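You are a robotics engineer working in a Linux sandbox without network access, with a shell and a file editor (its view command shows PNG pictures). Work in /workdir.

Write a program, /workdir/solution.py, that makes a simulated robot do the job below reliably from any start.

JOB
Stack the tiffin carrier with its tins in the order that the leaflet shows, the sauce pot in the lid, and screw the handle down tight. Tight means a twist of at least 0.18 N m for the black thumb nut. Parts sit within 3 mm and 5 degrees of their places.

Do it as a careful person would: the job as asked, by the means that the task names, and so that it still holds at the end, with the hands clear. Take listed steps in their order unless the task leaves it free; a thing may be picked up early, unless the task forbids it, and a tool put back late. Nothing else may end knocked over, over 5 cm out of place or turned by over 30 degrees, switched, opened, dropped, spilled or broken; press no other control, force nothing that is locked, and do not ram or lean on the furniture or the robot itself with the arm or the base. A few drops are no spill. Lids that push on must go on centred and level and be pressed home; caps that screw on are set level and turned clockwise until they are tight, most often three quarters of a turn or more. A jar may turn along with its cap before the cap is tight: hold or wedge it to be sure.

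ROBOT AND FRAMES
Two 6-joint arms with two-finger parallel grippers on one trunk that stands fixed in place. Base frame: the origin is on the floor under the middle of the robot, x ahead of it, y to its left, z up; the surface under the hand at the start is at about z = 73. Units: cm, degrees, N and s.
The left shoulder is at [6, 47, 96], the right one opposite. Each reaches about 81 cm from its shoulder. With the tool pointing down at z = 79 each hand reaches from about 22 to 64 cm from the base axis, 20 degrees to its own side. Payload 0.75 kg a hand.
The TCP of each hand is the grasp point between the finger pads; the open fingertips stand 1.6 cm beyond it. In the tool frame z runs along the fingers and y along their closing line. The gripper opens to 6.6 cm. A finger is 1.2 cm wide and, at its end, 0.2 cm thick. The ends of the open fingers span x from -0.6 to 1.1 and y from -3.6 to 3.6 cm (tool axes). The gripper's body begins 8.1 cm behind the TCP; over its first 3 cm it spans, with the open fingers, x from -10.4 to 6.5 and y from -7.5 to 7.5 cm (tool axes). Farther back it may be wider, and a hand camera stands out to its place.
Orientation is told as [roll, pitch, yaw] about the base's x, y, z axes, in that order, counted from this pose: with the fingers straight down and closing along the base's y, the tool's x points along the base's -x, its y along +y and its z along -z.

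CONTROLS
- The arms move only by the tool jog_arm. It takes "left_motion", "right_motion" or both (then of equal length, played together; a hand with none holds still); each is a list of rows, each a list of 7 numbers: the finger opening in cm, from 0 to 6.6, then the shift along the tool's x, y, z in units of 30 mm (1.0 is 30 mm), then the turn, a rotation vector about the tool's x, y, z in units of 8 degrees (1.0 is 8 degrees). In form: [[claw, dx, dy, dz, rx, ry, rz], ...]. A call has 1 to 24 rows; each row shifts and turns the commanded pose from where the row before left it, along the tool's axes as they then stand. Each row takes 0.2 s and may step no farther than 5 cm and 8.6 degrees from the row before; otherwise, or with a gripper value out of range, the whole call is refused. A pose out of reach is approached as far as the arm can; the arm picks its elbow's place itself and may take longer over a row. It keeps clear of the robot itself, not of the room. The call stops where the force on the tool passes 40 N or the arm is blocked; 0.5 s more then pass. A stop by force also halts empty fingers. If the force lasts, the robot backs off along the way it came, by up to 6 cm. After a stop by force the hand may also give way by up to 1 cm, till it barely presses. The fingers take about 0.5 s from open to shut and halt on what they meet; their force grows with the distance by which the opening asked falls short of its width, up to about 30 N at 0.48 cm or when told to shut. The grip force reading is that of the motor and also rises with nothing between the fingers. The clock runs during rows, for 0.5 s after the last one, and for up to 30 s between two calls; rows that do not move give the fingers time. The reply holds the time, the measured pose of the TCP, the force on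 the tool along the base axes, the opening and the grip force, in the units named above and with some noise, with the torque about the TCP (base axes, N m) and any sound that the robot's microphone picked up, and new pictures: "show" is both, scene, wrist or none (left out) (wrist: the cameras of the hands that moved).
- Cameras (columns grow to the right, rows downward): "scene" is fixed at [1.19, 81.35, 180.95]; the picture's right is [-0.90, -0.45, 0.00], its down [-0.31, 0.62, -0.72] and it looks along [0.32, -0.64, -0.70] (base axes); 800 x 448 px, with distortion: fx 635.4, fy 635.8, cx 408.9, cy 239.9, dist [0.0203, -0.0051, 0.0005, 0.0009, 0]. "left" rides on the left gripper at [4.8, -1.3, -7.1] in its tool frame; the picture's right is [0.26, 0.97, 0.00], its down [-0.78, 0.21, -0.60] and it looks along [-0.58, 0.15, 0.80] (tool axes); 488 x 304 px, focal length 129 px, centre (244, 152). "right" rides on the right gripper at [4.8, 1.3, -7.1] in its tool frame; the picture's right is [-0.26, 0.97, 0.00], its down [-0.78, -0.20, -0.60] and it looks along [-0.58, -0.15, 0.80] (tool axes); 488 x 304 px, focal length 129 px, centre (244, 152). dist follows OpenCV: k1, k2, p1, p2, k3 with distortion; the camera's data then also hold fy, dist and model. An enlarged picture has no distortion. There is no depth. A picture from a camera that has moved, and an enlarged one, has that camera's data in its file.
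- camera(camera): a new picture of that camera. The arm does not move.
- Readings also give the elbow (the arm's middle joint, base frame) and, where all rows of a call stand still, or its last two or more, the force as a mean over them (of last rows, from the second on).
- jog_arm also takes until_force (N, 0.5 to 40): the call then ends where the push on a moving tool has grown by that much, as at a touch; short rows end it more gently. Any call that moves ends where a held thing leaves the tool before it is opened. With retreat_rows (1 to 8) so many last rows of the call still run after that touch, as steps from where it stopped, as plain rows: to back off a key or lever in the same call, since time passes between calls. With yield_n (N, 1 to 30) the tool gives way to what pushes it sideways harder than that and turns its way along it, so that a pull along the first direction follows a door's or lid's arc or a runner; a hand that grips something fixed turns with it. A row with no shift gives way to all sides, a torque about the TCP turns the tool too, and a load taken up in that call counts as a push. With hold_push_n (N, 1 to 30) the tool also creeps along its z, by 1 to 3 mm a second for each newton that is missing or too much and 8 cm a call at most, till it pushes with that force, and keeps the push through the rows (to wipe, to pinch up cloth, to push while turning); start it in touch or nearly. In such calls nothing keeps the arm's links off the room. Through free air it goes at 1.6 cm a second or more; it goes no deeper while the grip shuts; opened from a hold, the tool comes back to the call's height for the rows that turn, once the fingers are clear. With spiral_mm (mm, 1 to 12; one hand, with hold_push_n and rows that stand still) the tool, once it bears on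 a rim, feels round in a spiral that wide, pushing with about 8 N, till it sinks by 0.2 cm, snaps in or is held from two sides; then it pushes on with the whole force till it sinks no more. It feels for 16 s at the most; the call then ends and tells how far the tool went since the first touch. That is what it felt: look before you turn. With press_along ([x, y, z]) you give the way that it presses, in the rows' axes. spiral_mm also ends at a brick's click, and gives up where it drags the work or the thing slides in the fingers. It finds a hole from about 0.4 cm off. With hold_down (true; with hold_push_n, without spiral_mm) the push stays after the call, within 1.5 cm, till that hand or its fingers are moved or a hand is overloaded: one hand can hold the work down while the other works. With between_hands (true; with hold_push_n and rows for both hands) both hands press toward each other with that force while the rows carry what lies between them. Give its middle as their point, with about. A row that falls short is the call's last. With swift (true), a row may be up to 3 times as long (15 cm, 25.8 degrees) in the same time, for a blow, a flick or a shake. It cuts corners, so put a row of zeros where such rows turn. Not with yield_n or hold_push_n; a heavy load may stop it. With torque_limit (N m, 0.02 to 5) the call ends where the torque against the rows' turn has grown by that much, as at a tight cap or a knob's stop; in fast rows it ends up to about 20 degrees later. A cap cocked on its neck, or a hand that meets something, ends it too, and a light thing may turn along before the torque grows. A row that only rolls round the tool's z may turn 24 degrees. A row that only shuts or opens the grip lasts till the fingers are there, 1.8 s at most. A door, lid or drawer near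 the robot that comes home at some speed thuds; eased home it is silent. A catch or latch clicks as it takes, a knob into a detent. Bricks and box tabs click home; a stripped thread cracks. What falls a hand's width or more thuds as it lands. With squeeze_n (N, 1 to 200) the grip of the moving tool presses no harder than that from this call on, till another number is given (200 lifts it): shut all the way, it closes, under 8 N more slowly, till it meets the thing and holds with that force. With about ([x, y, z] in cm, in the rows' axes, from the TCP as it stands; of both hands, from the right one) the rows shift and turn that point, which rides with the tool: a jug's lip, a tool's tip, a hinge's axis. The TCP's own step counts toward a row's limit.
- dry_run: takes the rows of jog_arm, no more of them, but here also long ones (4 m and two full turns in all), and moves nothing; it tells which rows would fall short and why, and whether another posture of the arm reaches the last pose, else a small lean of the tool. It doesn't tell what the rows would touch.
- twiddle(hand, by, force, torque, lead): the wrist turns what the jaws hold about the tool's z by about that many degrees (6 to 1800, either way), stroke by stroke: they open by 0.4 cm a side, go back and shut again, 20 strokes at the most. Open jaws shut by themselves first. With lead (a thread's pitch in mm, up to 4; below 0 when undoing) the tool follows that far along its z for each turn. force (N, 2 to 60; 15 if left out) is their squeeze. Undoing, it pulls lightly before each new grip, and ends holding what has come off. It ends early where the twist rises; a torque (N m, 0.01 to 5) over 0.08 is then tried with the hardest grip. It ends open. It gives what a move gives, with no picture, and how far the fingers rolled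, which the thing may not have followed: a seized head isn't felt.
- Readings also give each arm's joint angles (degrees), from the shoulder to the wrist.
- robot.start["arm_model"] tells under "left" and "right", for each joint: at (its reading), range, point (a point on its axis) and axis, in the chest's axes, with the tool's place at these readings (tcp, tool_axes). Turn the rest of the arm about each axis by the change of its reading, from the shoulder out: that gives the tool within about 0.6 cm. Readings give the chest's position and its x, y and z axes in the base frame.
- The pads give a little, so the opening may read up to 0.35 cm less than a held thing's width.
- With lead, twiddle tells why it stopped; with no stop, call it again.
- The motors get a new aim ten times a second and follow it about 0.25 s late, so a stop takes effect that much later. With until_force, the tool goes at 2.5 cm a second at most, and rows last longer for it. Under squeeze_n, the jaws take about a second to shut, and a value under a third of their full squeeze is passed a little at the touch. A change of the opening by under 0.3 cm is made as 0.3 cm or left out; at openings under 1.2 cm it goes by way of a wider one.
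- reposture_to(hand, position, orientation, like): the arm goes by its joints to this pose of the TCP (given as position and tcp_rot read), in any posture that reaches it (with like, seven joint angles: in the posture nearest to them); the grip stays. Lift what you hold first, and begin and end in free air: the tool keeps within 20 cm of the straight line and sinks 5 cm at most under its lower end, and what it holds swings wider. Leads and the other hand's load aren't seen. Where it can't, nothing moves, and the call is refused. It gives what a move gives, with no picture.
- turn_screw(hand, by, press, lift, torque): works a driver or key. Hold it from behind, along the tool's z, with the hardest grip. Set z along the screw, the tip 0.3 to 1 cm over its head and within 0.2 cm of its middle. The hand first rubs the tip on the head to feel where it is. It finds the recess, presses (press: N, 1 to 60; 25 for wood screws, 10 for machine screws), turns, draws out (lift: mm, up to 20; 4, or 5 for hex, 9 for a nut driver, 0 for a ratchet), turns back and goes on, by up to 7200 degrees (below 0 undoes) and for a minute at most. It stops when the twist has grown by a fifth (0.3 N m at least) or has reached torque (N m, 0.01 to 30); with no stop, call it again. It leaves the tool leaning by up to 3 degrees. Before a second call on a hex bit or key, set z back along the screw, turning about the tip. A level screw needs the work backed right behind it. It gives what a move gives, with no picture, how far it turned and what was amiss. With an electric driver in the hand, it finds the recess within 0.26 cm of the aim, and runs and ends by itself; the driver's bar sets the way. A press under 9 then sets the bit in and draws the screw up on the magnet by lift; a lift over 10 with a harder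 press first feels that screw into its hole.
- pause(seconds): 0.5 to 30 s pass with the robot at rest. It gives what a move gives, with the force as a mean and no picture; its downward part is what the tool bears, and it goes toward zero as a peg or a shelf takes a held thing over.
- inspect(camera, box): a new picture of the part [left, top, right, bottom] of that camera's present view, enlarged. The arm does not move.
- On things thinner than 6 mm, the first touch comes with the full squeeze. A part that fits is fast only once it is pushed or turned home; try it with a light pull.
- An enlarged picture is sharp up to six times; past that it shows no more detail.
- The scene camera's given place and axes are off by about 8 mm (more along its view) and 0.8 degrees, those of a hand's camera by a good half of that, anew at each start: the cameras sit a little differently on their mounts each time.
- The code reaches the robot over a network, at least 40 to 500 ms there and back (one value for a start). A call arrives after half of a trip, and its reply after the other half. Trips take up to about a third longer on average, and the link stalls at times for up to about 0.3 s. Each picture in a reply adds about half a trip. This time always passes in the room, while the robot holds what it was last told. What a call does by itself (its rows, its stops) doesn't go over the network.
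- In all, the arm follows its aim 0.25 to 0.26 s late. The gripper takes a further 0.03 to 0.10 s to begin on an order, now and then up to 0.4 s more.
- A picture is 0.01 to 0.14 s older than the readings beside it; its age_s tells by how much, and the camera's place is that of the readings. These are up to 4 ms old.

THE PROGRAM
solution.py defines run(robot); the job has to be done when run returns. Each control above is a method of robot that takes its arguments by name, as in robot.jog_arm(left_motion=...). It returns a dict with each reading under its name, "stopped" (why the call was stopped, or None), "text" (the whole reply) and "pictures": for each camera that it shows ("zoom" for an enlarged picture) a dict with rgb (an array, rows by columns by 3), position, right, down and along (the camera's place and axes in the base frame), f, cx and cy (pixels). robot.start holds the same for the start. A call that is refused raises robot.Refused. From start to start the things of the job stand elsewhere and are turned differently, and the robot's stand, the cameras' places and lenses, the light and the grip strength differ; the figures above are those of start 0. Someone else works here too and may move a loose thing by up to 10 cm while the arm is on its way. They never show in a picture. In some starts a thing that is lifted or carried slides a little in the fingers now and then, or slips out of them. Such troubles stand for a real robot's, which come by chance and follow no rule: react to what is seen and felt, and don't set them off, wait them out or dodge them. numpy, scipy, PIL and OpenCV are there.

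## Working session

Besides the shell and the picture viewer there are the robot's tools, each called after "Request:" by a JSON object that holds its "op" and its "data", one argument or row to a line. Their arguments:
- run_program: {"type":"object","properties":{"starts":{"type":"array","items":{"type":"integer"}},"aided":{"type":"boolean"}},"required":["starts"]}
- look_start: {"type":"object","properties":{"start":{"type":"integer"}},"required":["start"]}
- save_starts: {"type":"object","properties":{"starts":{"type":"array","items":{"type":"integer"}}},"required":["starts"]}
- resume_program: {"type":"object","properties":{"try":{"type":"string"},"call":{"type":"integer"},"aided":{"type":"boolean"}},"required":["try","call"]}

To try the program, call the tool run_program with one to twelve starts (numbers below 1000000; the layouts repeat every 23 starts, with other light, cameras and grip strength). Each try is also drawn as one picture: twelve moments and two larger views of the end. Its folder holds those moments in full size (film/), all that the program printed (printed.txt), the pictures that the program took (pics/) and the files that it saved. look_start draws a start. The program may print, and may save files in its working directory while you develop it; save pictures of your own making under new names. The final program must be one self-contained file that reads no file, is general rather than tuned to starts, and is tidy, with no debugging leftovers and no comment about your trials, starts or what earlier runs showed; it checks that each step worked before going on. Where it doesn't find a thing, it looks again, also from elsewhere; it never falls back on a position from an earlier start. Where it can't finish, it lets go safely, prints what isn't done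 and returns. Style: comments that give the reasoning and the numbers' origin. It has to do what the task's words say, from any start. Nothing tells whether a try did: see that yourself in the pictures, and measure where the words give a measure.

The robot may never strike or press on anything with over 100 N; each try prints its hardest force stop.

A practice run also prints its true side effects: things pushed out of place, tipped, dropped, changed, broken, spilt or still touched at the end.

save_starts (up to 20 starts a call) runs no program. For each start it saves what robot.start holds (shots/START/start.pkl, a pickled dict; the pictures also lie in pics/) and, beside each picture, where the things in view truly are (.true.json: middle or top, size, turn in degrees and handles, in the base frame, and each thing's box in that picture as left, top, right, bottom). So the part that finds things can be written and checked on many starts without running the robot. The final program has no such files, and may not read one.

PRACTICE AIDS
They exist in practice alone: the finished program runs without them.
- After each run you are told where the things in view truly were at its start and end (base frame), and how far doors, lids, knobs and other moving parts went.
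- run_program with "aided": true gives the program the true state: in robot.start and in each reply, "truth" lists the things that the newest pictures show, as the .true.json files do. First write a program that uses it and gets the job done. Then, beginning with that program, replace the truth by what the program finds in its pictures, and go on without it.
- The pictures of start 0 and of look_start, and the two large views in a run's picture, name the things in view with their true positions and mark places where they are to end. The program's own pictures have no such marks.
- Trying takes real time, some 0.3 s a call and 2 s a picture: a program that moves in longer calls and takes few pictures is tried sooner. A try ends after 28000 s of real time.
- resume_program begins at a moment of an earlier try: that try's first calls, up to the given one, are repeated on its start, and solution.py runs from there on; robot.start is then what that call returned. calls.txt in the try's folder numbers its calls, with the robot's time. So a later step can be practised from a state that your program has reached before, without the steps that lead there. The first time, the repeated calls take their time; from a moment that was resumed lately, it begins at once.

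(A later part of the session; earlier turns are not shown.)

```bash
cd /workdir; cat src/7_arm.py src/8_room.py
```

```text
# ---------------------------------------------------------------------------
# Moving an arm
# ---------------------------------------------------------------------------

OPEN = 6.6
# Friction holds each joint until its command is this far ahead (degrees, measured on the arms).
PLAY = np.array([.15, .8, .35, .18, .22, .15])


class Stopped(Trouble):
    """The robot ended a move early."""


def between(a, b, step, turn):
    """Poses from a (left out) to b on a straight line, `step` cm and `turn` degrees apart at the most."""
    way = to_vector(inv(a) @ b)
    count = int(max(np.linalg.norm(way[:3]) / step, np.linalg.norm(way[3:]) / turn)) + 1
    return [a @ from_vector(way * i / count) for i in range(1, count + 1)]


class Arm(Linkage):
    """One arm. `read` is its reading, `aim` its command, and `tool` where it really is."""

    def __init__(self, robot, name):
        self.robot, self.name, self.side = robot, name, 1 if name == "right" else -1
        start = robot.start
        self.read = shift()
        self.note(start)
        self.aim, self.claw, self.gain = self.read, OPEN, np.ones(3, np.float32)
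        self.play, self.synced = np.zeros(6), False
        super().__init__(np.add(start["chest position"], start["arm_model"][name]["point"][1]),
                         inv(self.read) @ camera_pose(start["pictures"][name]))
        self.parked = self.forward([30 * self.side, -30, 110, 0, 100, 0])       # high up, near its shoulder

    def note(self, reply):
        before, self.read = self.read, shift(*reply[self.name + "_position"])
        self.read[:3, :3] = Rotation.from_euler("xyz", reply[self.name + "_tcp_rot"], degrees=True).as_matrix()
        self.read = self.read @ DOWN
        self.gap, self.force = reply[self.name + "_finger_gap"], np.array(reply[self.name + "_ft_force"])
        self.reply = reply
        # The tool's local error outlasts small moves.
        if (np.abs(to_vector(inv(before) @ self.read)) > [6, 6, 6, 12, 12, 12]).any():
            self.stance = Place(shift(), STANCE)

    @property
    def tool(self):
        return self.true(self.read) @ self.stance.pose

    def blocks(self, gap=None):
        return hand_blocks(round(self.gap if gap is None else gap, 1), self.side)

    def send(self, aims, **options):
        """Commands a row for each pose, or more where it would pass a row's limits of 5 cm and 8.6 degrees."""
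        aims = [pose for a, b in zip([self.aim] + aims, aims) for pose in between(a, b, 4.8, 8.4)]
        for first in range(0, len(aims), 24):
            path, sag = [self.aim] + aims[first:first + 24], self.sag()
            rows = [[self.claw, *(to_vector(inv(a) @ b) / [3, 3, 3, 8, 8, 8]).tolist()] for a, b in zip(path, path[1:])]
            self.note(self.robot.jog_arm(**{self.name + "_motion": rows}, **options))
            self.aim = path[-1]
            for step in np.diff([self.joints(pose) for pose in path], axis=0):
                self.play = np.clip(self.play + step, -PLAY, PLAY)
            if self.reply["stopped"]:
                self.guess_aim(sag)
                raise Stopped(f"the {self.name} arm stopped: {self.reply['stopped']}")

    def sag(self):
        """How far the joints' commands are ahead of them on account of the weight that they bear."""
        return self.joints(self.aim) - self.play - self.joints(self.read)

    def guess_aim(self, sag):
        """After a call that chose its own end, the command is known only roughly."""
        self.aim, self.play, self.synced = self.forward(self.joints(self.read) + sag), np.zeros(6), False

    def sync(self):
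        """Rows are steps from a command that no reading tells. A move by joints sets it to a known pose."""
        if not self.synced:
            angles = Rotation.from_matrix((self.aim @ DOWN)[:3, :3]).as_euler("xyz", degrees=True)
            self.note(self.robot.reposture_to(hand=self.name, position=self.aim[:3, 3].tolist(),
                                              orientation=angles.tolist()))
            self.synced = True

    def follow(self, angles, **options):
        """Goes through joint readings. The command leads each joint by its sag and, while it turns, its play."""
        way = np.clip(np.diff([self.joints(self.read), *angles], axis=0) / .06, -1, 1)
        self.send([self.forward(q) for q in angles + way * PLAY + self.sag()], **options)

    def move(self, goal, step=1., **options):
        poses = between(self.read, self.as_read(goal @ inv(self.stance.pose)), step, min(4 * step, 6))
        self.follow([self.joints(pose) for pose in poses], **options)

    def nudge(self, turns):
        """Turns some joints a little, and leaves the others at rest in the middle of their play."""
        self.follow([self.joints(self.read) + turns])

    def miss(self, goal, at=np.eye(4)):
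        """How far a frame `at` on the tool is from where `goal` wants it: a shift and a turn, in the base's axes."""
        now, wanted = self.tool @ at, goal @ at
        return np.r_[wanted[:3, 3] - now[:3, 3], to_vector(wanted @ inv(now))[3:]]

    def settle(self, goal, within=.15, tries=5, step=1., **options):
        """Moves, and moves again by what friction and sag have left over."""
        for _ in range(tries):
            self.move(goal, step, **options)
            miss = self.miss(goal)
            if np.linalg.norm(miss[:3]) < within and np.linalg.norm(miss[3:]) < 5 * within:
                break
        return np.linalg.norm(miss[:3])

    def trim(self, goal, points, within, tries=12):
        """Brings points on the tool over their places at `goal`, by the wrist alone; returns the worst miss.

        The joints stick and slip by some tenths of a degree, which is least harm at the wrist.
        Each try lands anew, and a joint that is near enough is left alone.
        """
        for attempt in range(tries + 1):
            now = carry(self.tool, points)
            miss = (carry(goal, points) - now)[:, :2]
            worst = np.linalg.norm(miss, axis=1).max()
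            if worst < within * (1 + attempt / tries) or attempt == tries:
                return worst
            _, pivots, axes = self.chain(self.joints(self.read))
            effect = np.array([np.cross(axes[j], now - pivots[j])[:, :2].ravel() * RAD for j in (3, 4, 5)]).T
            turns = np.linalg.solve(effect.T @ effect + 1e-4 * np.eye(3), effect.T @ miss.ravel())
            size = np.abs(effect * turns).max(0)
            self.nudge(np.r_[0, 0, 0, turns * (size >= min(.6 * within, size.max()))])

    def roll(self, to, step=23., **options):
        """Turns the last joint alone to an angle; a row that only rolls may turn 24 degrees. True if it got there."""
        turn, sag = to - self.joints(self.aim)[5], self.sag()
        count = min(int(abs(turn) / step) + 1, 24)
        rows = [[self.claw, 0, 0, 0, 0, 0, turn / count / 8]] * count
        self.note(self.robot.jog_arm(**{self.name + "_motion": rows}, **options))
        if self.reply["stopped"]:
            self.guess_aim(sag)
        else:
            self.aim, self.play[5] = self.aim @ turn_z(turn), np.sign(turn) * PLAY[5]
        return not self.reply["stopped"]

    def grip(self, opening, **options):
        self.claw = float(opening)
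        self.send([self.aim] * 3, **options)

    def develop(self, data):
        """A picture also tells the newest reading: the arm creeps on for a second after a move."""
        picture = Picture(data, self)
        self.read = picture.read
        return picture

    def picture(self):
        return self.develop(self.robot.camera(camera=self.name)["pictures"][self.name])

    def zoom(self, whole, point, radius):
        """An enlarged picture of what lies within `radius` cm of a point, or None if that is out of view."""
        point = carry(inv(whole.camera()), [point])
        size = np.array(whole.rgb.shape[1::-1])
        middle = whole.pixels(point)[0]
        if point[0, 2] < 1 or (middle < 0).any() or (middle > size).any():
            return None
        # Away from the picture's middle the wide lens stretches things by 1 / cos^2 of the angle.
        pixels = radius * whole.f * np.linalg.norm(point) / point[0, 2] ** 2
        half = size / 2 * np.clip(2 * pixels / size[1], 1 / 6, 1)
        middle = np.clip(middle, half, size - half)
        reply = self.robot.inspect(camera=self.name, box=np.r_[middle - half, middle + half].tolist())
        return self.develop(reply["pictures"]["zoom"])


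# ---------------------------------------------------------------------------
# Keeping clear: the room between a hand, its load and everything else
# ---------------------------------------------------------------------------

def gap_to(solids, pose, cloud):
    """The least distance from a shape at `pose` to a cloud of points; 5 cm stands for any more."""
    local = carry(inv(pose), cloud)
    local = local[bounds(solids).distance(local) < 5]
    if not len(local):
        return 5.
    return min(5., *(solid.distance(local).min() for solid in solids))


class Room:
    """The surroundings, less the things that a move is meant to touch, with shapes (solids, pose) added."""

    def __init__(self, world, *left_out, added=()):
        self.board, self.ground = world.board.pose[:3, 3], world.ground
        shapes = [(t.solids, t.pose) for t in world.things if t not in (world.board, *left_out)]
        self.cloud = np.vstack([carry(pose, skin(solids)) for solids, pose in [*shapes, *added]])

    def furniture(self, points):
        """The least distance from points to the furniture.

        The leaflet, 27 high and 42 wide, stands 2 cm or more behind the board and leans back by
        30 degrees. A wall rises 13 cm beyond the board's right end and a fridge 20 beyond its left.
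        The robot's stand is 83 high and ends at x = 18.
        """
        x, y, z = (points - self.board).T
        leaflet = np.maximum(np.maximum((19 - x) * .87 + z * .5, np.abs(y) - 30), z - 28)
        stand = np.maximum(points[:, 0] - 18.2, points[:, 2] - 84)
        return min(leaflet.min(), stand.min(), 57 + y.min(), 64 - y.max())

    def around(self, arm, tool, gap=None, load=None):
        """The room round a hand at `tool`, and round its load, which is (solids, pose in the hand)."""
        blocks = arm.blocks(gap)
        points = carry(tool, corners(blocks))
        # The fingertips have to come close to the board; the body behind them doesn't.
        body = points[corners(blocks)[:, 2] < -2, 2].min() - BOARD_TOP
        room = min(gap_to(blocks, tool, self.cloud), self.furniture(points), body)
        _, _, elbow, wrist, _, _ = arm.chain(arm.joints(tool))[1]
        along = np.clip((self.cloud - elbow) @ (wrist - elbow) / FOREARM ** 2, 0, 1)
        room = min(room, np.linalg.norm(self.cloud - elbow - np.outer(along, wrist - elbow), axis=1).min() - 3.5)
        return min(room, self.round_thing(load[0], tool @ load[1])) if load else room

    def round_thing(self, solids, pose):
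        return min(gap_to(solids, pose, self.cloud), self.furniture(carry(pose, skin(solids))))


def leaning(tool):
    """Whether a tool leans farther from straight down than it ever does with a tin."""
    return tilt(tool) < 143


def sweep(arm, a, b):
    """Poses from a to b. The wrist moves as the first three joints would move it, and the tool turns about the
    vertical, the way round that its last joint allows: a level load stays level. A leaning tool goes by joints."""
    qa, qb = arm.joints(a), arm.joints(b)
    spin = (qb - qa) @ [1, 0, 0, 0, 0, -1]
    rest = np.r_[0, 0, 0, to_vector(inv(a) @ turn_z(-spin) @ b)[3:]]
    for count in itertools.count(int(max(abs(spin) / 7, np.abs(qb - qa)[:3].max() / 4)) + 1, 3):
        poses = [a]
        for t in np.arange(1, count + 1) / count:
            by_joints, points, _ = arm.chain(qa + t * (qb - qa))
            level = turn_z(t * spin) @ a @ from_vector(t * rest)
            level[:3, 3] = points[3] + HAND * level[:3, 2]
            poses.append(by_joints if leaning(a) or leaning(b) else level)
        steps = np.abs([to_vector(inv(p) @ q) for p, q in zip(poses, poses[1:])])
        if np.linalg.norm(steps[:, :3], axis=1).max() < 2.5 and np.linalg.norm(steps[:, 3:], axis=1).max() < 7.5:
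            return poses[1:]


def lifted(arm, tool, z):
    """The pose raised to height z, and drawn toward the shoulder as far as reach asks."""
    pose = shift(z=max(z - tool[2, 3], 0)) @ tool
    wrist = carry(pose, [0, 0, -HAND]) - arm.shoulder
    out = np.hypot(*wrist[:2])
    limit = np.sqrt(max(59.6 ** 2 - wrist[2] ** 2, 0))      # the straight arm spans 60.6
    return shift(*(wrist[:2] / out * min(limit - out, 0))) @ pose


SIDESTEPS = [shift()] + [turn_z(a) @ shift(d) @ turn_z(-a) for d in (4, 9, 15) for a in range(0, 360, 45)]
# 2.5 cm covers the sag and the lag of an arm on the move.
BERTH = 2.5


def route(arm, start, goal, room, load=None):
    """The lowest clear way between two readings, so that what slips falls least far; None if there is none."""
    def space(pose):
        return room.around(arm, arm.true(pose), max(arm.gap, arm.claw), load) if arm.slack(pose) > -4 else -9.

    def exits(end, z, caution):
        """Roomy poses at height z to which the tool can rise from an end.

        It comes no nearer to things than it is, and gains `caution` cm of room for each cm that it goes aside.
        """
        tops = (lifted(arm, step @ end, z) for step in SIDESTEPS)
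        near = min(space(end) - .4, 1.5)
        return list(itertools.islice((top for top in tops if space(top) >= BERTH and all(
            space(pose) >= min(near + caution * apart(pose, end), BERTH - .3) for pose in sweep(arm, end, top))), 3))

    for caution, z in itertools.product((.3, 0), TABLE_TOP + np.array([6, 10, 14, 19, 24, 28, 33])):
        for detour, a, b in itertools.product((0, .25), exits(start, z, caution), exits(goal, z, caution)):
            across = sweep(arm, a, b)
            if detour:
                middle = across[len(across) // 2]
                middle = shift(*(arm.shoulder - middle[:3, 3])[:2] * detour) @ middle
                across = sweep(arm, a, middle) + sweep(arm, middle, b)
            if all(space(pose) >= BERTH - .3 for pose in across[len(across) // 2:] + across[:len(across) // 2]):
                # Each leg ends with a pause, or the lagging arm would cut the corner.
                return sweep(arm, start, a) + [a] + across + [b] + sweep(arm, b, goal)
    return None
```

```bash
cd /workdir; cat src/9a_scout.py src/9b_plans.py
```

```text
# ---------------------------------------------------------------------------
# Looking round
# ---------------------------------------------------------------------------

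# Views of the right arm that cover its half of the table from above the rods, with the wrist
# turned enough to tell its errors apart: the TCP's place, its heading, and leans ahead and aside.
VIEWS = [((31, -39, 103), 0, 0, 0), ((51, -39, 103), 0, 8, 0), ((44, -30, 102), 100, 0, 12),
         ((50, -17, 103), 15, 15, 0), ((46, -13, 103), 15, 52, 0), ((33, -13, 103), 0, 0, -8),
         ((42, -26, 102), -75, 0, -10)]
PARTS = [(colour + " tin", "tin") for colour in TIN_COLOURS] + [
    ("lid", "lid"), ("frame", "frame"), ("pot", "pot"), ("handle", "handle"), ("nut 1", "nut"), ("nut 2", "nut")]
GRID = np.dstack([*(np.indices(MAP_SIZE) * CELL + CORNER[:, None, None]), np.full(MAP_SIZE, BOARD_TOP)])
PADS = shift(.2, 0, 1.)         # the middle of the fingertips' hold, in the tool's frame
SLIDE = np.array([.55, .13, .7, 5, 11, 11])     # how far a held thing may have slid and swung there


class Lost(Trouble):
    """A thing is not where it was believed to be."""

    def __init__(self, thing):
        super().__init__(f"the {thing.name} is not where it was")
        self.thing = thing


def view_pose(arm, place, yaw, ahead, aside):
    return (shift(*np.multiply(place, [1, arm.side, 1])) @ turn_z(arm.side * yaw) @ turn_y(-ahead)
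            @ turn_x(arm.side * aside) @ DOWN)


def feet(thing, pose):
    """Points that must be on the board for a thing to rest flat on it."""
    return carry(pose, {"handle": [*RODS, 4.4 * UP], "nut": [.6 * UP, 2 * UP]}.get(thing.kind, [0 * UP]))


def moved_by(thing, pose):
    """How far another pose would take a thing, seen from above; round things have no heading."""
    points = [0 * UP, 2 * UP] if thing.kind in ROUND else RODS
    return np.linalg.norm((carry(pose, points) - carry(thing.pose, points))[:, :2], axis=1).max()


class Scout:
    """Finds the things and keeps track of them."""

    def __init__(self, robot):
        self.left, self.right = self.arms = [Arm(robot, "left"), Arm(robot, "right")]
        self.world = World(self.arms)
        self.part = {name: Thing(name, kind) for name, kind in PARTS}
        self.frame = self.part["frame"]

    def load(self, arm):
        return next((thing for thing in self.world.things if thing.place.hand is arm), None)

    def other(self, arm):
        return self.left if arm is self.right else self.right

    def travel(self, arm, goal):
        """Takes a hand, with its load, to about a pose, clear of everything."""
        thing, other = self.load(arm), self.other(arm)
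        if (np.abs(arm.miss(goal)) < [1.5, 1.5, 1.5, 8, 8, 8]).all():
            return
        room = Room(self.world, thing, added=[(other.blocks(), other.tool)])
        arm.sync()
        poses = route(arm, arm.read, arm.as_read(goal), room, thing and (thing.solids, thing.place.pose))
        if poses is None:
            raise Trouble(f"the {arm.name} hand finds no clear way")
        arm.follow([arm.joints(pose) for pose in poses])

    def park(self, arm):
        if np.linalg.norm(arm.miss(arm.parked)[:3]) > 5:
            self.travel(arm, arm.true(arm.parked))

    def survey(self):
        for arm in self.arms:
            # Tipping the shoulder back lifts the hand, also from the edge of its reach.
            arm.send(sweep(arm, arm.aim, arm.forward(arm.joints(arm.aim) + [0, -10, 0, 0, 5, 0])))
        pictures = []
        for arm in (self.right, self.left):
            arm.send(sweep(arm, arm.aim, arm.parked))
            arm.sync()
        for arm in self.arms:
            for view in VIEWS:
                arm.send(sweep(arm, arm.aim, view_pose(arm, *view)))
                pictures.append(arm.picture())
            arm.send(sweep(arm, arm.aim, arm.parked))
        self.calibrate(pictures)
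        chart = Map(pictures)
        missing = [thing for thing in self.part.values() if not self.find(thing, chart)]
        self.world.lasting = len(self.world.sightings)
        for thing in missing:
            with contextlib.suppress(Trouble):      # it may show once other things have been taken away
                self.seek(thing)

    def calibrate(self, pictures):
        """The board's straight edges, seen in many postures, give the arms' errors."""
        world = self.world
        balance(pictures)
        world.board = Thing("board", "board", Place(find_board(pictures), [3, 3, .01, .02, .02, 3]))
        world.things, world.sightings, world.lasting = [world.board], [], None
        world.refine([board_only(picture) for picture in pictures], [world.board], (6, 6, 3), .25)
        world.sightings.clear()
        if len(world.refine(pictures, [world.board], (1.5, .7), .25)) < len(pictures) / 2:
            raise Trouble("the board's edges don't match the pictures")

    def read_leaflet(self):
        for arm in (self.right, self.left):
            self.park(self.other(arm))
            self.travel(arm, view_pose(arm, *VIEWS[4]))
            zoom = arm.zoom(arm.picture(), on_leaflet(self.world.board.pose, 10, 5), 15)
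            order = zoom and read_order(zoom, self.world.board.pose)
            if order:
                return order
        raise Trouble("the leaflet can't be read")

    def stand(self, thing, pose):
        """Gives a thing a new place. Away from the board's edge it rests flat, on the board or on the table."""
        how = posture(thing.kind, pose)
        if thing.kind == "nut" and how == LYING:
            pose = pose @ roll_to(-pose[2])
        rest = RESTS[thing.kind][how]
        plane = pose @ inv(rest)
        on_board = self.world.inside(feet(thing, pose)).min() > .8
        on_table = self.world.inside(carry(pose, skin(thing.solids))).max() < -.2
        z = BOARD_TOP if on_board else TABLE_TOP
        if (on_board or on_table) and tilt(plane) < 5 and abs(plane[2, 3] - z) < 1:
            thing.place = Place(levelled(plane, z) @ rest, own_axes(FLAT, rest))
        else:
            thing.place = Place(pose, own_axes(LOOSE, rest))

    def find(self, thing, chart):
        """Searches a map for a thing, upright or else lying, on the table where nothing else is known to be."""
        world = self.world
        x, y, _ = np.moveaxis(GRID - world.board.pose[:3, 3], -1, 0)
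        free = (world.inside(GRID) > -13) & (x > -21) & ((x < 19) | (np.abs(y) > 30))       # not on the leaflet
        for other in world.things:
            if other not in (thing, world.board) and not other.place.hand and other.pose[2, 3] < BOARD_TOP + 3:
                taken = {"nut": 2.2, "pot": 3, "handle": 1.5}.get(other.kind, 5.5)
                free &= np.linalg.norm(GRID[..., :2] - other.pose[:2, 3], axis=2) > taken
        kind, colour, top = thing.top
        for rest in RESTS[kind][:INVERTED]:
            score, headings = search(chart, kind, colour, top @ rest)
            cell = np.unravel_index(np.where(free, score, -9).argmax(), MAP_SIZE)
            plane = shift(*GRID[cell]) @ turn_z(headings[cell])
            debug("search", thing.name, score[cell], pp(plane))
            if score[cell] < (1 if kind == "nut" else thing.match):     # shadows pass for a nut up to 0.9
                continue
            if kind == "nut":       # too small to be fitted from afar; it is examined before it is taken
                self.stand(thing, levelled(plane, world.ground(GRID[cell])) @ rest)
            elif not self.verify(thing, plane @ rest, chart.pictures):
                continue
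            world.things += [thing] * (thing not in world.things)
            return True
        return False

    def verify(self, thing, guess, pictures):
        """Gives a thing the place near a guess where it fits the pictures. False if it doesn't."""
        world, before = self.world, thing.place
        # Of the two headings that look alike, keep to the one that the thing had.
        if before and not tilt(guess) and np.cos((heading(guess) - heading(thing.pose)) * RAD) < 0:
            guess = guess @ turn_z(180)
        rough = thing.place = Place(guess, own_axes(LOOSE, guess))
        world.refine(pictures, [thing], (1.2, .8), .4)
        self.stand(thing, thing.pose)
        world.sightings = [sighting for sighting in world.sightings if sighting.place is not rough]
        matches = world.refine(pictures, [thing], (.5,), .4)
        debug("found", thing.name, pp(thing.pose), np.array(matches))
        if max(matches, default=0) < thing.match:
            world.sightings = [sighting for sighting in world.sightings if sighting.place is not thing.place]
            thing.place = before
        return thing.place is not before

    def seek(self, thing):
        """Looks for a thing from one view after another, beginning where it was last seen."""
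        last = thing.pose if thing.place else self.world.board.pose
        views = [(arm, view_pose(arm, *view)) for arm in self.arms if not self.load(arm) for view in VIEWS]
        pictures = []
        for arm, view in sorted(views, key=lambda item: apart(item[1], last)):
            if not self.load(self.other(arm)):
                self.park(self.other(arm))
            self.travel(arm, view)
            pictures.append(arm.picture())
            if self.find(thing, Map(pictures)):
                return
        raise Trouble(f"the {thing.name} is not to be seen")

    def examine(self, nut, picture):
        """The best fit of a nut in any posture. Black on black, its collar shows only in an enlarged picture."""
        world, place, options = self.world, nut.place, []
        middle = carry(nut.pose, 1.2 * UP)
        zoom = picture.arm.zoom(picture, middle, 3.5) or picture
        for how, rest in enumerate(RESTS["nut"]):
            plane = shift(*middle[:2], world.ground(middle)) @ turn_z(heading(place.pose @ inv(rest)))
            spread = own_axes([.8, .8, .4, 6, 6, 25 if how == LYING else .1], rest)
            for angle in range(0, 360, 45 if how == LYING else 360):
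                self.stand(nut, plane @ turn_z(angle) @ rest)
                likely = np.minimum(spread, 5 * nut.place.spread)
                fit = world.fit(zoom, nut, .2, world.explore([zoom], nut, nut.pose, likely, shift(z=1.2), 1500))
                if fit:
                    # Edges found count for a posture and edges missed against it. An inverted
                    # nut has much the outline of an upright one, but of one that is 6 mm too low.
                    sunk = carry(nut.pose - zoom.camera() @ fit.found, UP)[2]
                    options.append(((fit.match - .5) * len(fit.points) / (1 + (sunk / .5) ** 2), fit))
        nut.place = place
        debug("examined", np.array([o[0] for o in options]))
        return max(options, key=lambda option: option[0], default=(0, None))[1]

    def confirm(self, thing, picture):
        """Measures a standing thing anew. False if it was moved or has fallen over; it has then been found again."""
        world = self.world
        fits = ([self.examine(thing, picture)] if thing.kind == "nut"
                else [world.fit(picture, thing, doubt) for doubt in (.4, 1.2)])
        best = max(filter(None, fits), key=lambda fit: fit.match, default=None)
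        if best and best.match > thing.match:
            found = best.picture.camera() @ best.found
            toppled = posture(thing.kind, found) != posture(thing.kind, thing.pose)
            moved = moved_by(thing, found)
            if moved > .3 or toppled or thing.kind == "nut":
                self.stand(thing, found)
            world.sightings.append(Sighting(best, thing.place))
            world.adjust()
            debug("confirm", thing.name, best.match, "moved", moved, pp(thing.pose))
            return moved < 1.5 and not toppled
        debug("confirm failed", thing.name, best and best.match)
        if not self.find(thing, Map([picture])):
            raise Lost(thing)
        return False

    def track(self, thing, picture, witnesses=()):
        """Measures how a held thing sits in the fingers, in a picture from that hand.

        From one side, a swung thing can look much like a straight one. So each guess is also
        held against the other camera's pictures, and has to fit the better the larger the slip is.
        """
        world, hand, before, options = self.world, thing.place.hand, thing.place.pose, []
        pivot = inv(before) @ PADS
        pivot[:2, 3] = 0        # on the thing's axis, about which a tin turns as its wall slides along
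        for pictures in [[], [picture], [picture, *witnesses]][:2 + bool(witnesses)]:
            fit = world.fit(picture, thing, .25, world.explore(pictures, thing, thing.pose, SLIDE, pivot, 3000))
            if fit:
                pose = hand.lens() @ fit.found
                seen = [other.match for view in witnesses if (other := world.fit(view, thing, .3, hand.tool @ pose))]
                slip = np.abs(to_vector(inv(before @ pivot) @ pose @ pivot) / SLIDE).sum()
                options.append((fit.match + .5 * np.mean(seen or 0) - .04 * slip, fit, pose))
        score, fit, pose = max(options, key=lambda option: option[0], default=(0, None, None))
        if not fit or fit.match < .6:
            raise Lost(thing)
        thing.place = Place(pose, HELD, hand)
        world.sightings.append(Sighting(fit, thing.place))
        debug("track", thing.name, fit.match, np.array([o[0] for o in options]), to_vector(inv(before @ pivot) @ pose @ pivot))
# ---------------------------------------------------------------------------
# Grasps, and choosing where to take and to put things
# ---------------------------------------------------------------------------

# pose: the tool in the thing's frame. opening: the fingers on the way in. width: what they close on.
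# useful: held so, an upright part can go onto the carrier, and a toppled one can be given a quarter turn.
Grasp = collections.namedtuple("Grasp", "pose opening width cost useful")
ABOVE = 5.      # the hand looks from this high over a grasp, and leaves by the same way
LEANS = (0, 12, -12, 24, -24)
TURNING = 40    # a hand that leans so, and 50 degrees the other way after a quarter turn, stays 1 cm off the board


def pinch(azimuth, radius, z, spin, lean, depth):
    """A tool whose pads meet a point, with the fingertips `depth` beyond it, leaning about its closing line.

    At a spin of 90 degrees the closing line is radial. The pads' middle is 0.2 cm along the tool's x.
    A leaning finger's corner hangs lower, so it goes in less deep.
    """
    return (turn_z(azimuth) @ shift(radius, 0, z) @ turn_z(spin) @ DOWN @ turn_y(lean)
            @ shift(-.2 * (radius > 0), 0, depth - 1.6 - .55 * abs(np.sin(lean * RAD))))


@functools.lru_cache(None)
def grasps(kind, side, how):
    if how != UPRIGHT:
        return [grasp._replace(pose=inv(RESTS[kind][how]) @ grasp.pose) for grasp in toppled_grasps(kind, side, how)]
    found = []
    for azimuth, lean in itertools.product(range(0, 360, 15), LEANS + (TURNING,) * (kind in ROUND)):
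        cost, from_ear = abs(lean) / 12, min(azimuth % 180, -azimuth % 180)
        if kind == "tin" and from_ear >= 30:
            # By the wall, short of the food. Only half way between the ears does the hand pass
            # between the rods, and only on one side of the fingers does the camera see an ear.
            found += [Grasp(pinch(azimuth, 5.36, 3., spin * side, lean, .85), 2.6, .26, cost + (spin > 0),
                            from_ear == 90 and spin < 0 and not lean) for spin in (-90, 90)]
        elif kind == "lid":
            found.append(Grasp(pinch(azimuth, 0, 1.1, 90, lean, .45), OPEN, 5.2, cost, not from_ear and cost < 2))
        elif kind == "pot":
            found.append(Grasp(pinch(azimuth, 0, 2., 90, lean, .45), 6.2, 4.4, cost, cost < 2))
        elif kind == "nut":
            found.append(Grasp(pinch(azimuth, 0, 1.3, 90, lean, .65), 4., 2.6, cost, not lean))
        elif kind == "handle" and not from_ear:
            found.append(Grasp(pinch(azimuth, 0, 4.4, 0, lean, .9), 3.6, 1.64, cost, cost < 2))
        elif kind == "frame" and not from_ear:
            # By a rod below its thread, closing along the frame so that it can't swing down.
            found += [Grasp(pinch(azimuth, ROD_X, 16.2, spin, lean, .8), 3., .6, cost, False) for spin in (-90, 90)]
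    return found


def toppled_grasps(kind, side, how):
    """Grasps of a part that is not upright, in the frame of the plane that it rests on."""
    for lean in (*LEANS, TURNING):
        cost, turns = abs(lean) / 12, lean == TURNING
        if kind == "handle":
            # To turn it, the fingers have to close along it, and only a leg is thin enough that way.
            # On one of the legs the hand's camera ends on the high side.
            for s, spin in itertools.product((1, -1), (90, -90)):
                leg = RESTS[kind][how] @ shift(s * 4.62, 0, .2) @ turn_y(-s * 23.3) @ shift(z=1.7) @ turn_x(-90)
                yield Grasp(leg @ pinch(0, 0, .3, spin, lean, .7) @ shift(-.2), 2., .4, cost,
                            turns and spin < 0 and s == side)
            # Across its grip it can only be moved, as from the lid, where the pot is in the way of its legs.
            for spin in (0, 180):
                yield Grasp(shift(y=-4.4) @ pinch(0, 0, 1.55, spin, lean, .65), 3., 1.55, cost + 1, False)
        elif how == LYING:
            # The nut's top is toward x, the side from which it is set upright. At a pinch it is taken by its ends.
            for spin in (0, 180):
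                yield Grasp(pinch(0, 0, 1.3, spin, lean, .65), 4., 2.6, cost, turns and not spin)
                yield Grasp(shift(-.3) @ pinch(0, 0, 1.3, spin + 90, lean, .65), 3.6, 2., cost + 2, False)
        else:
            yield from (Grasp(pinch(0, 0, .95, spin, lean, .65), 4., 2.6, cost, turns) for spin in range(0, 360, 15))


def merit(arm, pose, grasp, room):
    """How good a grasp of a thing at `pose` is; None where it is out of reach or too close to something."""
    tool = pose @ grasp.pose
    raised = shift(z=ABOVE) @ tool
    ease = arm.ease(tool)
    ease = min(ease, arm.ease(raised)) if ease > 2 else ease
    if ease <= 2:
        return None
    tips = carry(tool, np.vstack(fingers(grasp.opening)))
    under = (tips[:, 2] - room.ground(tips)).min()      # a fingertip may just rest on the board's edge
    clear = min(room.around(arm, shift(z=z) @ tool, grasp.opening) for z in (0, 2.5)) if under > -.2 else 0
    sight = np.linspace(carry(raised, arm.mount[:3, 3]), tool[:3, 3], 8)
    above = min(room.around(arm, raised, OPEN), room.furniture(sight)) if clear > .5 else 0
    if above < 1:
        return None
    return min(ease, 20) / 10 + min(clear, above, 2.5) + 4 * min(under - .3, 0) - grasp.cost


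def ranked(arm, thing, pose, room, useful=False):
    """The possible grasps of a thing at `pose`, or only the useful ones, as (merit, grasp), best first."""
    options = [(merit(arm, pose, grasp, room), grasp)
               for grasp in grasps(thing.kind, arm.side, posture(thing.kind, pose)) if grasp.useful or not useful]
    return sorted((option for option in options if option[0] is not None), key=lambda option: -option[0])


def spots(world, margin, step):
    """Level places on the board, `margin` within its edge."""
    points = carry(world.board.pose, [[u, v, .8] for u in np.arange(margin - 44, 44.1 - margin, step)
                                      for v in np.arange(margin - 17, 17.1 - margin, step)])
    return np.c_[points[:, :2], np.full(len(points), BOARD_TOP)]


def reach(arm, points):
    return np.linalg.norm((points - arm.shoulder)[..., :2], axis=-1)


def bearing(arm, point):
    return np.arctan2(*(point - arm.shoulder)[1::-1]) / RAD


def plan_move(world, thing, wanted, added=(), turning=False):
    """An arm, its grasp and a free place to take a thing to; None if there are none.

    `wanted(place, room)` gives a place's merit, or None. Shapes in `added` will come to stand in the room.
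    With `turning`, the thing ends a quarter turn nearer to upright.
    """
    left, right = world.arms
    now, later = Room(world, thing), Room(world, thing, added=added)
    how = posture(thing.kind, thing.pose) - turning
    radius = {"nut": 1.3, "pot": 2.2, "handle": 5.}.get(thing.kind, TIN_RADIUS)
    points = spots(world, min(radius + 1.5, 4.), 2.)
    free = np.array([np.linalg.norm(later.cloud[:, :2] - point[:2], axis=1).min() for point in points]) - radius

    def plans_at(point, arm, picks):
        worth = None
        for angle in range(0, 360, 15):
            place = shift(*point) @ turn_z(angle) @ RESTS[thing.kind][how]
            if world.inside(feet(thing, place)).min() < 2.5 or later.round_thing(thing.solids, place) < 1.2:
                continue
            worth = worth if angle and thing.kind in ROUND and how != LYING else wanted(place, later)
            for first, grasp in picks * (worth is not None):
                rolled = place @ inv(roll_to(grasp.pose[:3, 2])) if (thing.kind, how) == ("nut", LYING) else place
                second = merit(arm, rolled, grasp, now)
                if second is not None:
                    # A long turn of the wrist makes a thing swing in the fingers.
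                    turn = abs(arm.joints(rolled @ grasp.pose)[5] - arm.joints(thing.pose @ grasp.pose)[5])
                    yield worth + first + second - turn / 180, arm, grasp, rolled
                    break

    for arm in [thing.place.hand] if thing.place.hand else [right, left]:
        picks = ([(0, thing.grasp._replace(pose=inv(thing.place.pose)))] if thing.place.hand
                 else ranked(arm, thing, thing.pose, now, useful=turning))
        # Roomy places come first that the right hand reaches with ease; a leaning tool reaches 8 cm farther.
        cost = np.abs(reach(right, points) - 43).clip(9) + reach(arm, points).clip(58) - 2 * free.clip(max=7)
        cost += .1 * np.linalg.norm(points - thing.pose[:3, 3], axis=1)
        possible = (free > 1.2) & (reach(arm, points) < 66 + radius) & bool(picks)
        found = (list(plans_at(point, arm, picks)) for point in points[possible][np.argsort(cost[possible])][:80])
        plans = sum(itertools.islice(filter(None, found), 4), [])
        if plans:
            return max(plans, key=lambda plan: plan[0])[1:]
    return None


def best_merit(arm, thing, place, room, useful):
    return max((worth for worth, _ in ranked(arm, thing, place, room, useful)), default=None)
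```

```bash
cd /workdir; cat src/9c_worker.py src/9d_fitter.py
```

```text
# ---------------------------------------------------------------------------
# Taking things and putting them down
# ---------------------------------------------------------------------------

EMPTY = .12     # shut fingers that read less hold nothing: the thinnest hold is a tin's wall
GENTLE, FIRM = 10, 200      # N: a third of the full squeeze for the pot's thin plastic, and no limit


class Worker(Scout):
    def pick(self, arm, thing, grasp):
        """Takes a thing. False if it turns out to stand elsewhere, so that the grasp must be chosen anew."""
        self.make_way(arm, thing.pose)
        arm.claw = OPEN
        self.travel(arm, shift(z=ABOVE) @ thing.pose @ grasp.pose)
        if not self.still_suits(arm, thing, grasp):
            return False
        arm.claw = grasp.opening
        arm.settle(shift(z=2.5) @ thing.pose @ grasp.pose, .3, 2)
        if not self.still_suits(arm, thing, grasp):
            return False
        thing.home = thing.pose
        self.close_on(arm, thing, grasp)
        arm.settle(shift(z=3) @ arm.tool, .5, 2, .5)
        self.track(thing, arm.picture())
        return True

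    def still_suits(self, arm, thing, grasp):
        return self.confirm(thing, arm.picture()) and merit(arm, thing.pose, grasp, Room(self.world, thing)) is not None

    def close_on(self, arm, thing, grasp):
        goal = thing.pose @ grasp.pose
        arm.settle(shift(z=1) @ goal, .2, 3)
        arm.settle(goal, step=.5)
        debug("at", thing.name, arm.miss(goal), arm.force)
        arm.grip(0, squeeze_n=GENTLE if thing.kind == "pot" else FIRM)
        debug("shut", arm.gap, grasp.width, arm.miss(goal))
        if not grasp.width - .45 < arm.gap < grasp.width + .3 or arm.gap < EMPTY:
            self.withdraw(arm, grasp.opening)
            raise Trouble(f"the fingers missed the {thing.name}")
        thing.grasp = grasp
        thing.place = Place(inv(arm.tool) @ thing.pose, HELD, arm)

    def make_way(self, arm, pose):
        """Parks the other hand if it is near where this one is to work."""
        if apart(self.other(arm).tool, pose) < 30:
            self.park(self.other(arm))

    def withdraw(self, arm, opening, height=ABOVE):
        """Opens and rises. A leaning finger may be under what it held, so it first backs out."""
        arm.grip(opening)
        if leaning(arm.tool):
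            arm.move(arm.tool @ shift(z=-2), .5)
        arm.move(shift(z=height) @ arm.tool)

    def put(self, arm, place):
        thing = self.load(arm)
        self.make_way(arm, place)
        self.travel(arm, shift(z=2.5) @ place @ inv(thing.place.pose))
        with contextlib.suppress(Lost):     # what has swung far swings back as it touches down
            self.track(thing, arm.picture())
        goal = place @ inv(thing.place.pose)
        arm.settle(shift(z=.8) @ goal, .3, 3)
        arm.settle(goal, .2, 2, .3)
        debug("put", thing.name, arm.miss(goal), arm.force)
        self.stand(thing, thing.pose)
        self.withdraw(arm, thing.grasp.opening)
        arm.grip(OPEN)
        self.confirm(thing, arm.picture())

    def relocate(self, thing, wanted, added=(), turning=False):
        """Moves a thing, which may be in a hand already, to a place that is `wanted`. False if there is no way to."""
        plan = plan_move(self.world, thing, wanted, added, turning)
        if plan:
            arm, grasp, place = plan
            debug("relocate", thing.name, arm.name, pp(place), grasp.cost, turning)
            if thing.place.hand or self.pick(arm, thing, grasp):
                self.put(arm, place)
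        return bool(plan)

    def put_back(self, thing):
        """Sets a held thing down on a free place of the board, or else where it came from."""
        if not self.relocate(thing, lambda place, room: best_merit(self.right, thing, place, room, True) or -3):
            self.put(thing.place.hand, thing.home)

    def fetch(self, thing):
        """Gets a thing upright into the right hand, held so that it can go onto the carrier."""
        arm = self.right
        if thing not in self.world.things:
            self.seek(thing)
        useful, any_grasp = (functools.partial(best_merit, arm, thing, useful=flag) for flag in (True, False))
        for _ in range(12):
            if self.load(arm) is thing:
                return
            room, toppled = Room(self.world, thing), posture(thing.kind, thing.pose) != UPRIGHT
            options = ranked(arm, thing, thing.pose, room, useful=True)
            if options and not toppled:
                self.pick(arm, thing, options[0][1])
            elif not (toppled and self.relocate(thing, useful, turning=True) or self.relocate(thing, useful)):
                # Second best is a place from which the right hand can move it on.
                if ranked(arm, thing, thing.pose, room) or not self.relocate(thing, any_grasp):
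                    break
        raise Trouble(f"the {thing.name} could not be taken")

# ---------------------------------------------------------------------------
# Fitting the parts. The right hand does it; the left one's camera watches from the side.
# ---------------------------------------------------------------------------

# pose: where a part ends, in the frame's axes. leads: its points that have to find their way in,
# which are its holes' lower ends or the middle of its underside. entry: how far above its end they do.
Seat = collections.namedtuple("Seat", "pose leads entry")
BASE_HEIGHT = .8


def seats(order):
    """The parts' names and seats, in the order in which they go on."""
    def on_rods(z, hole):
        return Seat(shift(z=z), RODS + hole * UP, ROD_TOP - z - hole)

    lid, middle = BASE_HEIGHT + 4 * TIN_HEIGHT, np.zeros((1, 3))
    handle, nuts = lid + .8, lid + 1.2      # on the lid's ears, and on the handle's
    plan = {f"{colour} tin": on_rods(BASE_HEIGHT + i * TIN_HEIGHT, 2.28) for i, colour in enumerate(order)}
    plan |= {"lid": on_rods(lid, .13), "pot": Seat(shift(z=lid + .5), middle, 1.1), "handle": on_rods(handle, 0)}
    return plan | {f"nut {i + 1}": Seat(shift(x, 0, nuts), middle, ROD_TOP - nuts) for i, x in enumerate(RODS[:, 0])}


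SHOVED = np.array([.5, .5, .1, 2, 2, 3])        # the carrier's doubts while a part bears on its rods
LET_GO = np.array([.3, .3, .3, 3, 3, 10])       # how far a part may settle as the fingers open
BINDING = 14    # N: the joints' friction changes a force reading by up to 10
WATCH = 37      # degrees between the line of the rods and the left camera's view, away from the right arm
FULL_CARRIER = (Cylinder(5.6, 0, 15), Block((-8.5, 8.5), (-1.1, 1.1), (0, ROD_TOP)))


def camera_at(arm, eye, target):
    """The tool's pose that puts its camera at `eye`, with `target` 22 degrees off its axis, away from the fingers."""
    along = (target - eye) / np.linalg.norm(target - eye)
    down = UP - along * along[2]        # the camera hangs below the hand, so its picture is upside down
    down /= np.linalg.norm(down)
    pose = shift(*eye)
    pose[:3, :3] = np.c_[np.cross(down, along), down, along]
    return pose @ turn_x(-22) @ inv(arm.mount)


def landings(kind, seat):
    """Where a loose part may come to rest on the carrier: poses in its frame, with their spreads and pivots.

    Any part may stick on its way down. The handle may also lean by some 20 degrees, swing
    about either rod, or lie on the lid to either side of the pot.
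    """
    if kind != "handle":
        return [(seat.pose @ shift(z=height), LET_GO * [1, 1, 3, 1, 1, 1], None) for height in np.arange(0, seat.entry, 2)]
    return ([(seat.pose, np.array([.1, .1, .5, 20, 6, swing]), shift(x, 0, .2)) for x in RODS[:, 0] for swing in (6, 30)]
            + [(seat.pose @ turn_z(angle) @ shift(0, -1.3, -.3) @ RESTS[kind][LYING], np.array([1., .4, 1., 10, 12, 5]),
                shift(z=2)) for angle in (0, 180)])


def crowds(thing, pose, carrier):
    """Whether a thing at `pose` is too near the carrier for a hand to get at it.

    The hand's body is 6.5 cm deep on its slimmest side; a tin can be taken by its far wall.
    """
    x, y, _ = carry(inv(carrier) @ pose, skin(thing.solids)).T
    gap = min(np.hypot(x, y).min() - 5.6, np.hypot((np.abs(x) - ROD_X).clip(0), y).min() - 1.1)
    return gap < (1.8 if thing.kind == "tin" else 6.5)


class Fitter(Worker):
    def __init__(self, robot):
        super().__init__(robot)
        self.seat, self.fitted = {}, []

    def loose(self):
        return [thing for thing in self.world.things if thing not in (self.frame, self.world.board)]

    def in_reach(self, pose):
        """With the tool upright over a rod, the right arm is all but straight at 55 cm."""
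        spans = reach(self.right, carry(pose, RODS))
        return spans.max() < 55 and spans.min() > 36 and np.ptp(spans) < 7 and tilt(pose) < 2

    def work_places(self):
        """Places for the frame where the right hand gets at both rods, the least crowded first."""
        arm = self.right
        points = spots(self.world, 6.5, 1.)
        points = points[np.abs(reach(arm, points) - 46) < 5.5]
        places = [shift(*point) @ turn_z(bearing(arm, point) + 80) for point in points]

        def cost(place):
            # At y = -16 the left camera gets near enough, and the strip that both hands reach stays free.
            return (10 * sum(crowds(thing, thing.pose, place) for thing in self.loose())
                    + .2 * apart(place, self.frame.pose) + max(abs(place[1, 3] + 16), 2) ** 2 / 4)

        return [place @ turn_z(angle) for place in sorted(places, key=cost)[:40] for angle in (0, 180)]

    def set_up(self):
        """Brings the frame within reach, after clearing a place for it."""
        arm, frame = self.right, self.frame
        for _ in range(8):
            if self.in_reach(frame.pose):
                return
            room = Room(self.world, frame)
            picks = ranked(arm, frame, frame.pose, room)
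            plan = next(((grasp, place) for place in self.work_places() for _, grasp in picks
                         if min(arm.ease(shift(z=z) @ place @ grasp.pose) for z in (0, ABOVE)) > 5
                         and abs(arm.joints(place @ grasp.pose)[5] - arm.joints(frame.pose @ grasp.pose)[5]) < 90), None)
            if not plan:
                raise Trouble("the frame is out of reach")
            grasp, place = plan
            debug("work place", pp(place), grasp.cost)
            then = Room(self.world, *self.world.things, added=[(FULL_CARRIER, place)])
            blockers = [thing for thing in self.loose() if crowds(thing, thing.pose, place) or (
                apart(thing.pose, place) < 20 and not any(ranked(a, thing, thing.pose, then) for a in self.arms))]
            if blockers:
                self.clear(blockers[0], place)
            elif self.pick(arm, frame, grasp):
                self.put(arm, place)
        raise Trouble("the frame could not be brought within reach")

    def clear(self, thing, carrier):
        """Moves a thing away from the carrier's place, if possible to where it can be taken for fitting."""
        def wanted(place, room):
            if not crowds(thing, place, carrier):
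                return best_merit(self.right, thing, place, room, True) or -3

        if not self.relocate(thing, wanted, [(FULL_CARRIER, carrier)]):
            raise Trouble(f"the {thing.name} can't be moved out of the way")

    def watch(self):
        """Brings the left camera to where it sees the rod that the right hand hides from its own."""
        arm, top = self.left, carry(self.frame.pose, [0, 0, ROD_TOP])
        line = heading(self.frame.pose) % 180
        views = (camera_at(arm, top + carry(turn_z(line - WATCH - aside) @ turn_y(-above), [far, 0, 0]), top - 5 * UP)
                 for far in (27, 31, 35) for aside in (0, 10, -10, 20, -20) for above in (15, 25))
        view = next((view for view in views if arm.ease(view) > 5), None)
        if view is None:
            raise Trouble("the left camera can't be brought to the carrier")
        if np.linalg.norm(arm.miss(view)[:3]) > 4:
            arm.claw = OPEN
            self.travel(arm, view)

    def facing(self, thing):
        """A held part's seat, turned the way that suits the right hand and the left camera."""
        seat = self.seat[thing.name]

        def worth(angle):
            tool = self.frame.pose @ seat.pose @ turn_z(angle) @ shift(z=seat.entry) @ inv(thing.place.pose)
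            # The fingers should be beside a round part as the left camera sees it, not before it.
            hiding = abs(tool[:3, 1] @ carry(turn_z(heading(self.frame.pose) - WATCH), [1, 0, 0]))
            roll = self.right.joints(tool)[5]
            return min(self.right.ease(tool), 30) - 10 * hiding - abs(roll + 30) / 30

        angle = max(range(0, 360, 180 if len(seat.leads) == 2 else 10), key=worth)
        return seat._replace(pose=seat.pose @ turn_z(angle))

    def offsets(self, thing, seat):
        """Where a part's leads are, counted from where they end."""
        return carry(inv(self.frame.pose @ seat.pose) @ thing.pose, seat.leads) - seat.leads

    def over(self, thing, seat, height):
        """The tool's pose that holds a part level at some height over its seat."""
        return upright(self.frame.pose @ seat.pose @ shift(z=height)) @ inv(thing.place.pose)

    def look(self, touched):
        """Measures the carrier with both cameras, and returns the left and the right picture.

        The cameras and the carrier get new places: it is the one thing against the other that counts here.
        """
        if apart(self.left.tool, self.frame.pose) > 30:
            self.watch()
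        for arm in self.arms:
            arm.stance = Place(arm.stance.pose, BENT, guess=shift())
        self.frame.place = Place(self.frame.pose, SHOVED if touched else FLAT, guess=levelled(self.frame.pose))
        pictures = [arm.picture() for arm in self.arms]
        for doubts, least in (((.6, .3), .5), ((1.2, .4), .35)):
            matches = self.world.refine(pictures, [self.frame], doubts, least)
            debug("look", np.array(matches))
            if len(matches) == 2:
                return pictures
        raise Lost(self.frame)

    def observe(self, thing, seat, touched, zoomed):
        """Measures a part against the carrier, and returns its offsets."""
        world, frame = self.world, self.frame
        side, own = pictures = self.look(touched)
        zooms = self.close_ups(side, thing.pose, seat)
        if thing.place.hand:
            self.track(thing, own, zooms)
        else:
            thing.place = Place(world.explore(pictures + zooms, thing, thing.pose, LET_GO, None, 3000), HELD)
        matches = world.refine(pictures, [thing], (.6, .3), .4)
        debug("whole", np.array(matches), pp(frame.pose), (self.offsets(thing, seat) - seat.entry * UP).ravel() * 10)
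        if zoomed:
            matches = world.refine(zooms + self.close_ups(own, thing.pose, seat), [thing, frame], (.2, .1), .3)
            debug("zooms", np.array(matches), pp(frame.pose), (self.offsets(thing, seat) - seat.entry * UP).ravel() * 10, tilt(thing.pose))
        if np.mean(matches or 0) < .45:
            raise Lost(thing)
        return self.offsets(thing, seat)

    def close_ups(self, whole, pose, seat):
        """Enlarged pictures of a part's ears, as far as the fingers don't hide them, or of all of a small part."""
        if len(seat.leads) == 1:
            targets = [(carry(pose, [0, 0, 1.2]), 3.4)]
        else:
            targets = [(ear, 2.5) for ear in carry(pose, seat.leads)
                       if whole.shows(carry(inv(whole.camera()), [ear]))[0]]
        return [zoom for target in targets if (zoom := whole.arm.zoom(whole, *target))]

    def check_hold(self, thing, seat):
        """The hand makes up for a slide in its fingers, as long as that doesn't bring it against the rods."""
        arm, tool = self.right, self.over(thing, seat, 0)
        room = gap_to(arm.blocks(), tool, carry(self.frame.pose, skin(self.frame.solids[:2])))
        swing = tilt(thing.grasp.pose @ thing.place.pose)
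        debug("hold", room, swing, arm.ease(tool))
        if room < .8 or swing > (8 if thing.kind == "nut" else 15) or arm.ease(tool) < -3:
            raise Trouble(f"the {thing.name} has slid too far in the fingers")

    def line_up(self, thing, seat):
        """Brings a held part's leads to 7 mm over their entries. A hole is 0.7 mm wider all round than a rod."""
        arm = self.right
        arm.settle(self.over(thing, seat, seat.entry + 1.5), .3, 3)
        self.observe(thing, seat, touched=False, zoomed=False)
        self.check_hold(thing, seat)
        arm.settle(self.over(thing, seat, seat.entry + .7), .2)
        self.observe(thing, seat, touched=False, zoomed=True)
        worst = arm.trim(self.over(thing, seat, seat.entry + .7), carry(thing.place.pose, seat.leads), .035)
        debug("trimmed", worst, (self.offsets(thing, seat) - seat.entry * UP).ravel() * 10)

    def approach(self, thing):
        seat = self.seat[thing.name] = self.facing(thing)
        self.travel(self.right, self.over(thing, seat, seat.entry + 3.5))
        self.watch()
        self.confirm(self.frame, self.left.picture())
        return seat

    def thread(self, thing, seat):
        """Gets a part's holes onto both rods, or the pot into its ring."""
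        arm = self.right
        for _ in range(5):
            self.line_up(thing, seat)
            # The shoulder alone lowers the hand by a centimetre; the other joints stick where they are.
            arm.nudge([0, 1.3, 0, 0, 0, 0])
            height = self.offsets(thing, seat)[:, 2].min()
            debug("plunged", (self.offsets(thing, seat) - seat.entry * UP).ravel() * 10)
            if thing.kind == "nut":     # a turn there and back helps it off the tip's shoulder
                roll = arm.joints(arm.aim)[5]
                arm.roll(min(roll + 70, STROKE), 13)
                arm.roll(roll, 13)
                height = self.offsets(thing, seat)[:, 2].min()
            arm.move(shift(z=max(seat.entry - 1.2, .3) - height) @ arm.tool, .3)
            offsets = self.observe(thing, seat, touched=True, zoomed=True)
            if offsets[:, 2].max() < seat.entry - .45 and np.abs(offsets[:, :2]).max() < .5:
                return
            arm.move(shift(z=seat.entry + 1 - offsets[:, 2].min()) @ arm.tool, .5)
        raise Trouble(f"the {thing.name} would not go on")

    def slide_down(self, thing, seat, bottom):
        """Slides a threaded part down to a height over its seat. Where it binds, it is eased back and measured anew."""
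        arm = self.right
        for _ in range(4):
            self.frame.place = Place(levelled(self.frame.pose), FLAT)
            with contextlib.suppress(Stopped):
                for height in np.arange(bottom, self.offsets(thing, seat)[:, 2].min() - .5, 2.)[::-1]:
                    arm.move(self.over(thing, seat, height), .4, until_force=BINDING)
                return
            debug("binds", arm.reply["stopped"], arm.force, self.offsets(thing, seat).ravel() * 10)
            arm.move(shift(z=.6) @ arm.tool, .3)
            self.observe(thing, seat, touched=True, zoomed=True)
        raise Trouble(f"the {thing.name} binds on the rods")

    def lower(self, thing, seat):
        """Takes a threaded part to its seat and lets go."""
        arm = self.right
        self.slide_down(thing, seat, .7)
        if seat.entry > 4:      # after a long way down, what is known of the hand's place is stale
            self.observe(thing, seat, touched=True, zoomed=False)
        with contextlib.suppress(Stopped):
            arm.settle(self.over(thing, seat, -.05), .15, 2, .3, until_force=BINDING)
        debug("seated", arm.reply["stopped"], self.offsets(thing, seat).ravel() * 10, arm.force)
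        thing.place = Place(thing.pose, HELD)
        arm.grip(thing.grasp.opening)
        arm.move(shift(z=3) @ arm.tool, .5)

    def sits(self, thing, seat):
        """Whether a part is well within the job's 3 mm and 5 degrees. It can't sink below its seat."""
        offsets = self.offsets(thing, seat)
        x, y, z = offsets.mean(0)
        debug("sits", thing.name, offsets.ravel() * 10, tilt(thing.pose))
        return z < .2 and np.hypot(x, y) < .25 and tilt(thing.pose) < 4 and np.abs(offsets).max() < .7

    def join(self, thing):
        """Makes a part that sits in its place one with the carrier."""
        self.world.things.remove(thing)
        self.fitted.append(thing)
        self.reshape()
        self.frame.match = .55      # the parts have play on the rods, which the carrier's one shape leaves out
        if thing.kind in ("tin", "lid"):
            self.frame.top = *thing.top[:2], self.seat[thing.name].pose

    def detach(self, thing):
        """Makes a part of the carrier a thing of its own again."""
        thing.place = Place(self.frame.pose @ self.seat[thing.name].pose, HELD)
        self.world.things.append(thing)
        self.fitted.remove(thing)
        self.reshape()

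    def reshape(self):
        self.frame.solids = tuple(SHAPES["frame"] + [solid.moved(*self.seat[part.name].pose[[0, 2], 3])
                                                     for part in self.fitted for solid in part.solids])

    def on_carrier(self, thing):
        """Whether a part is on the carrier and the right way up."""
        return (thing in self.world.things and apart(thing.pose, self.frame.pose) < ROD_X + 1
                and BOARD_TOP + .5 < thing.pose[2, 3] < BOARD_TOP + ROD_TOP + 2 and tilt(thing.pose) < 45)

    def caught(self, thing):
        """Whether a part that has fallen or hopped is on the carrier; if so, it gets its place there."""
        world, options = self.world, []
        side, own = self.look(touched=False)
        views = [self.left.zoom(side, carry(self.frame.pose @ self.seat[thing.name].pose, 2 * UP), 10) or side, own]
        for guess, spread, pivot in landings(thing.kind, self.seat[thing.name]):
            pose = world.explore(views, thing, self.frame.pose @ guess, spread, pivot, 6000)
            thing.place, before = Place(pose, HELD), thing.place
            matches = [fit.match if (fit := world.fit(view, thing, .3)) else 0 for view in views]
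            options.append((np.mean(matches), thing.place))
            thing.place = before
        match, place = max(options, key=lambda option: option[0])
        debug("caught", np.array([o[0] for o in options]), pp(place.pose))
        if match > .6:
            thing.place = place
        return match > .6
```

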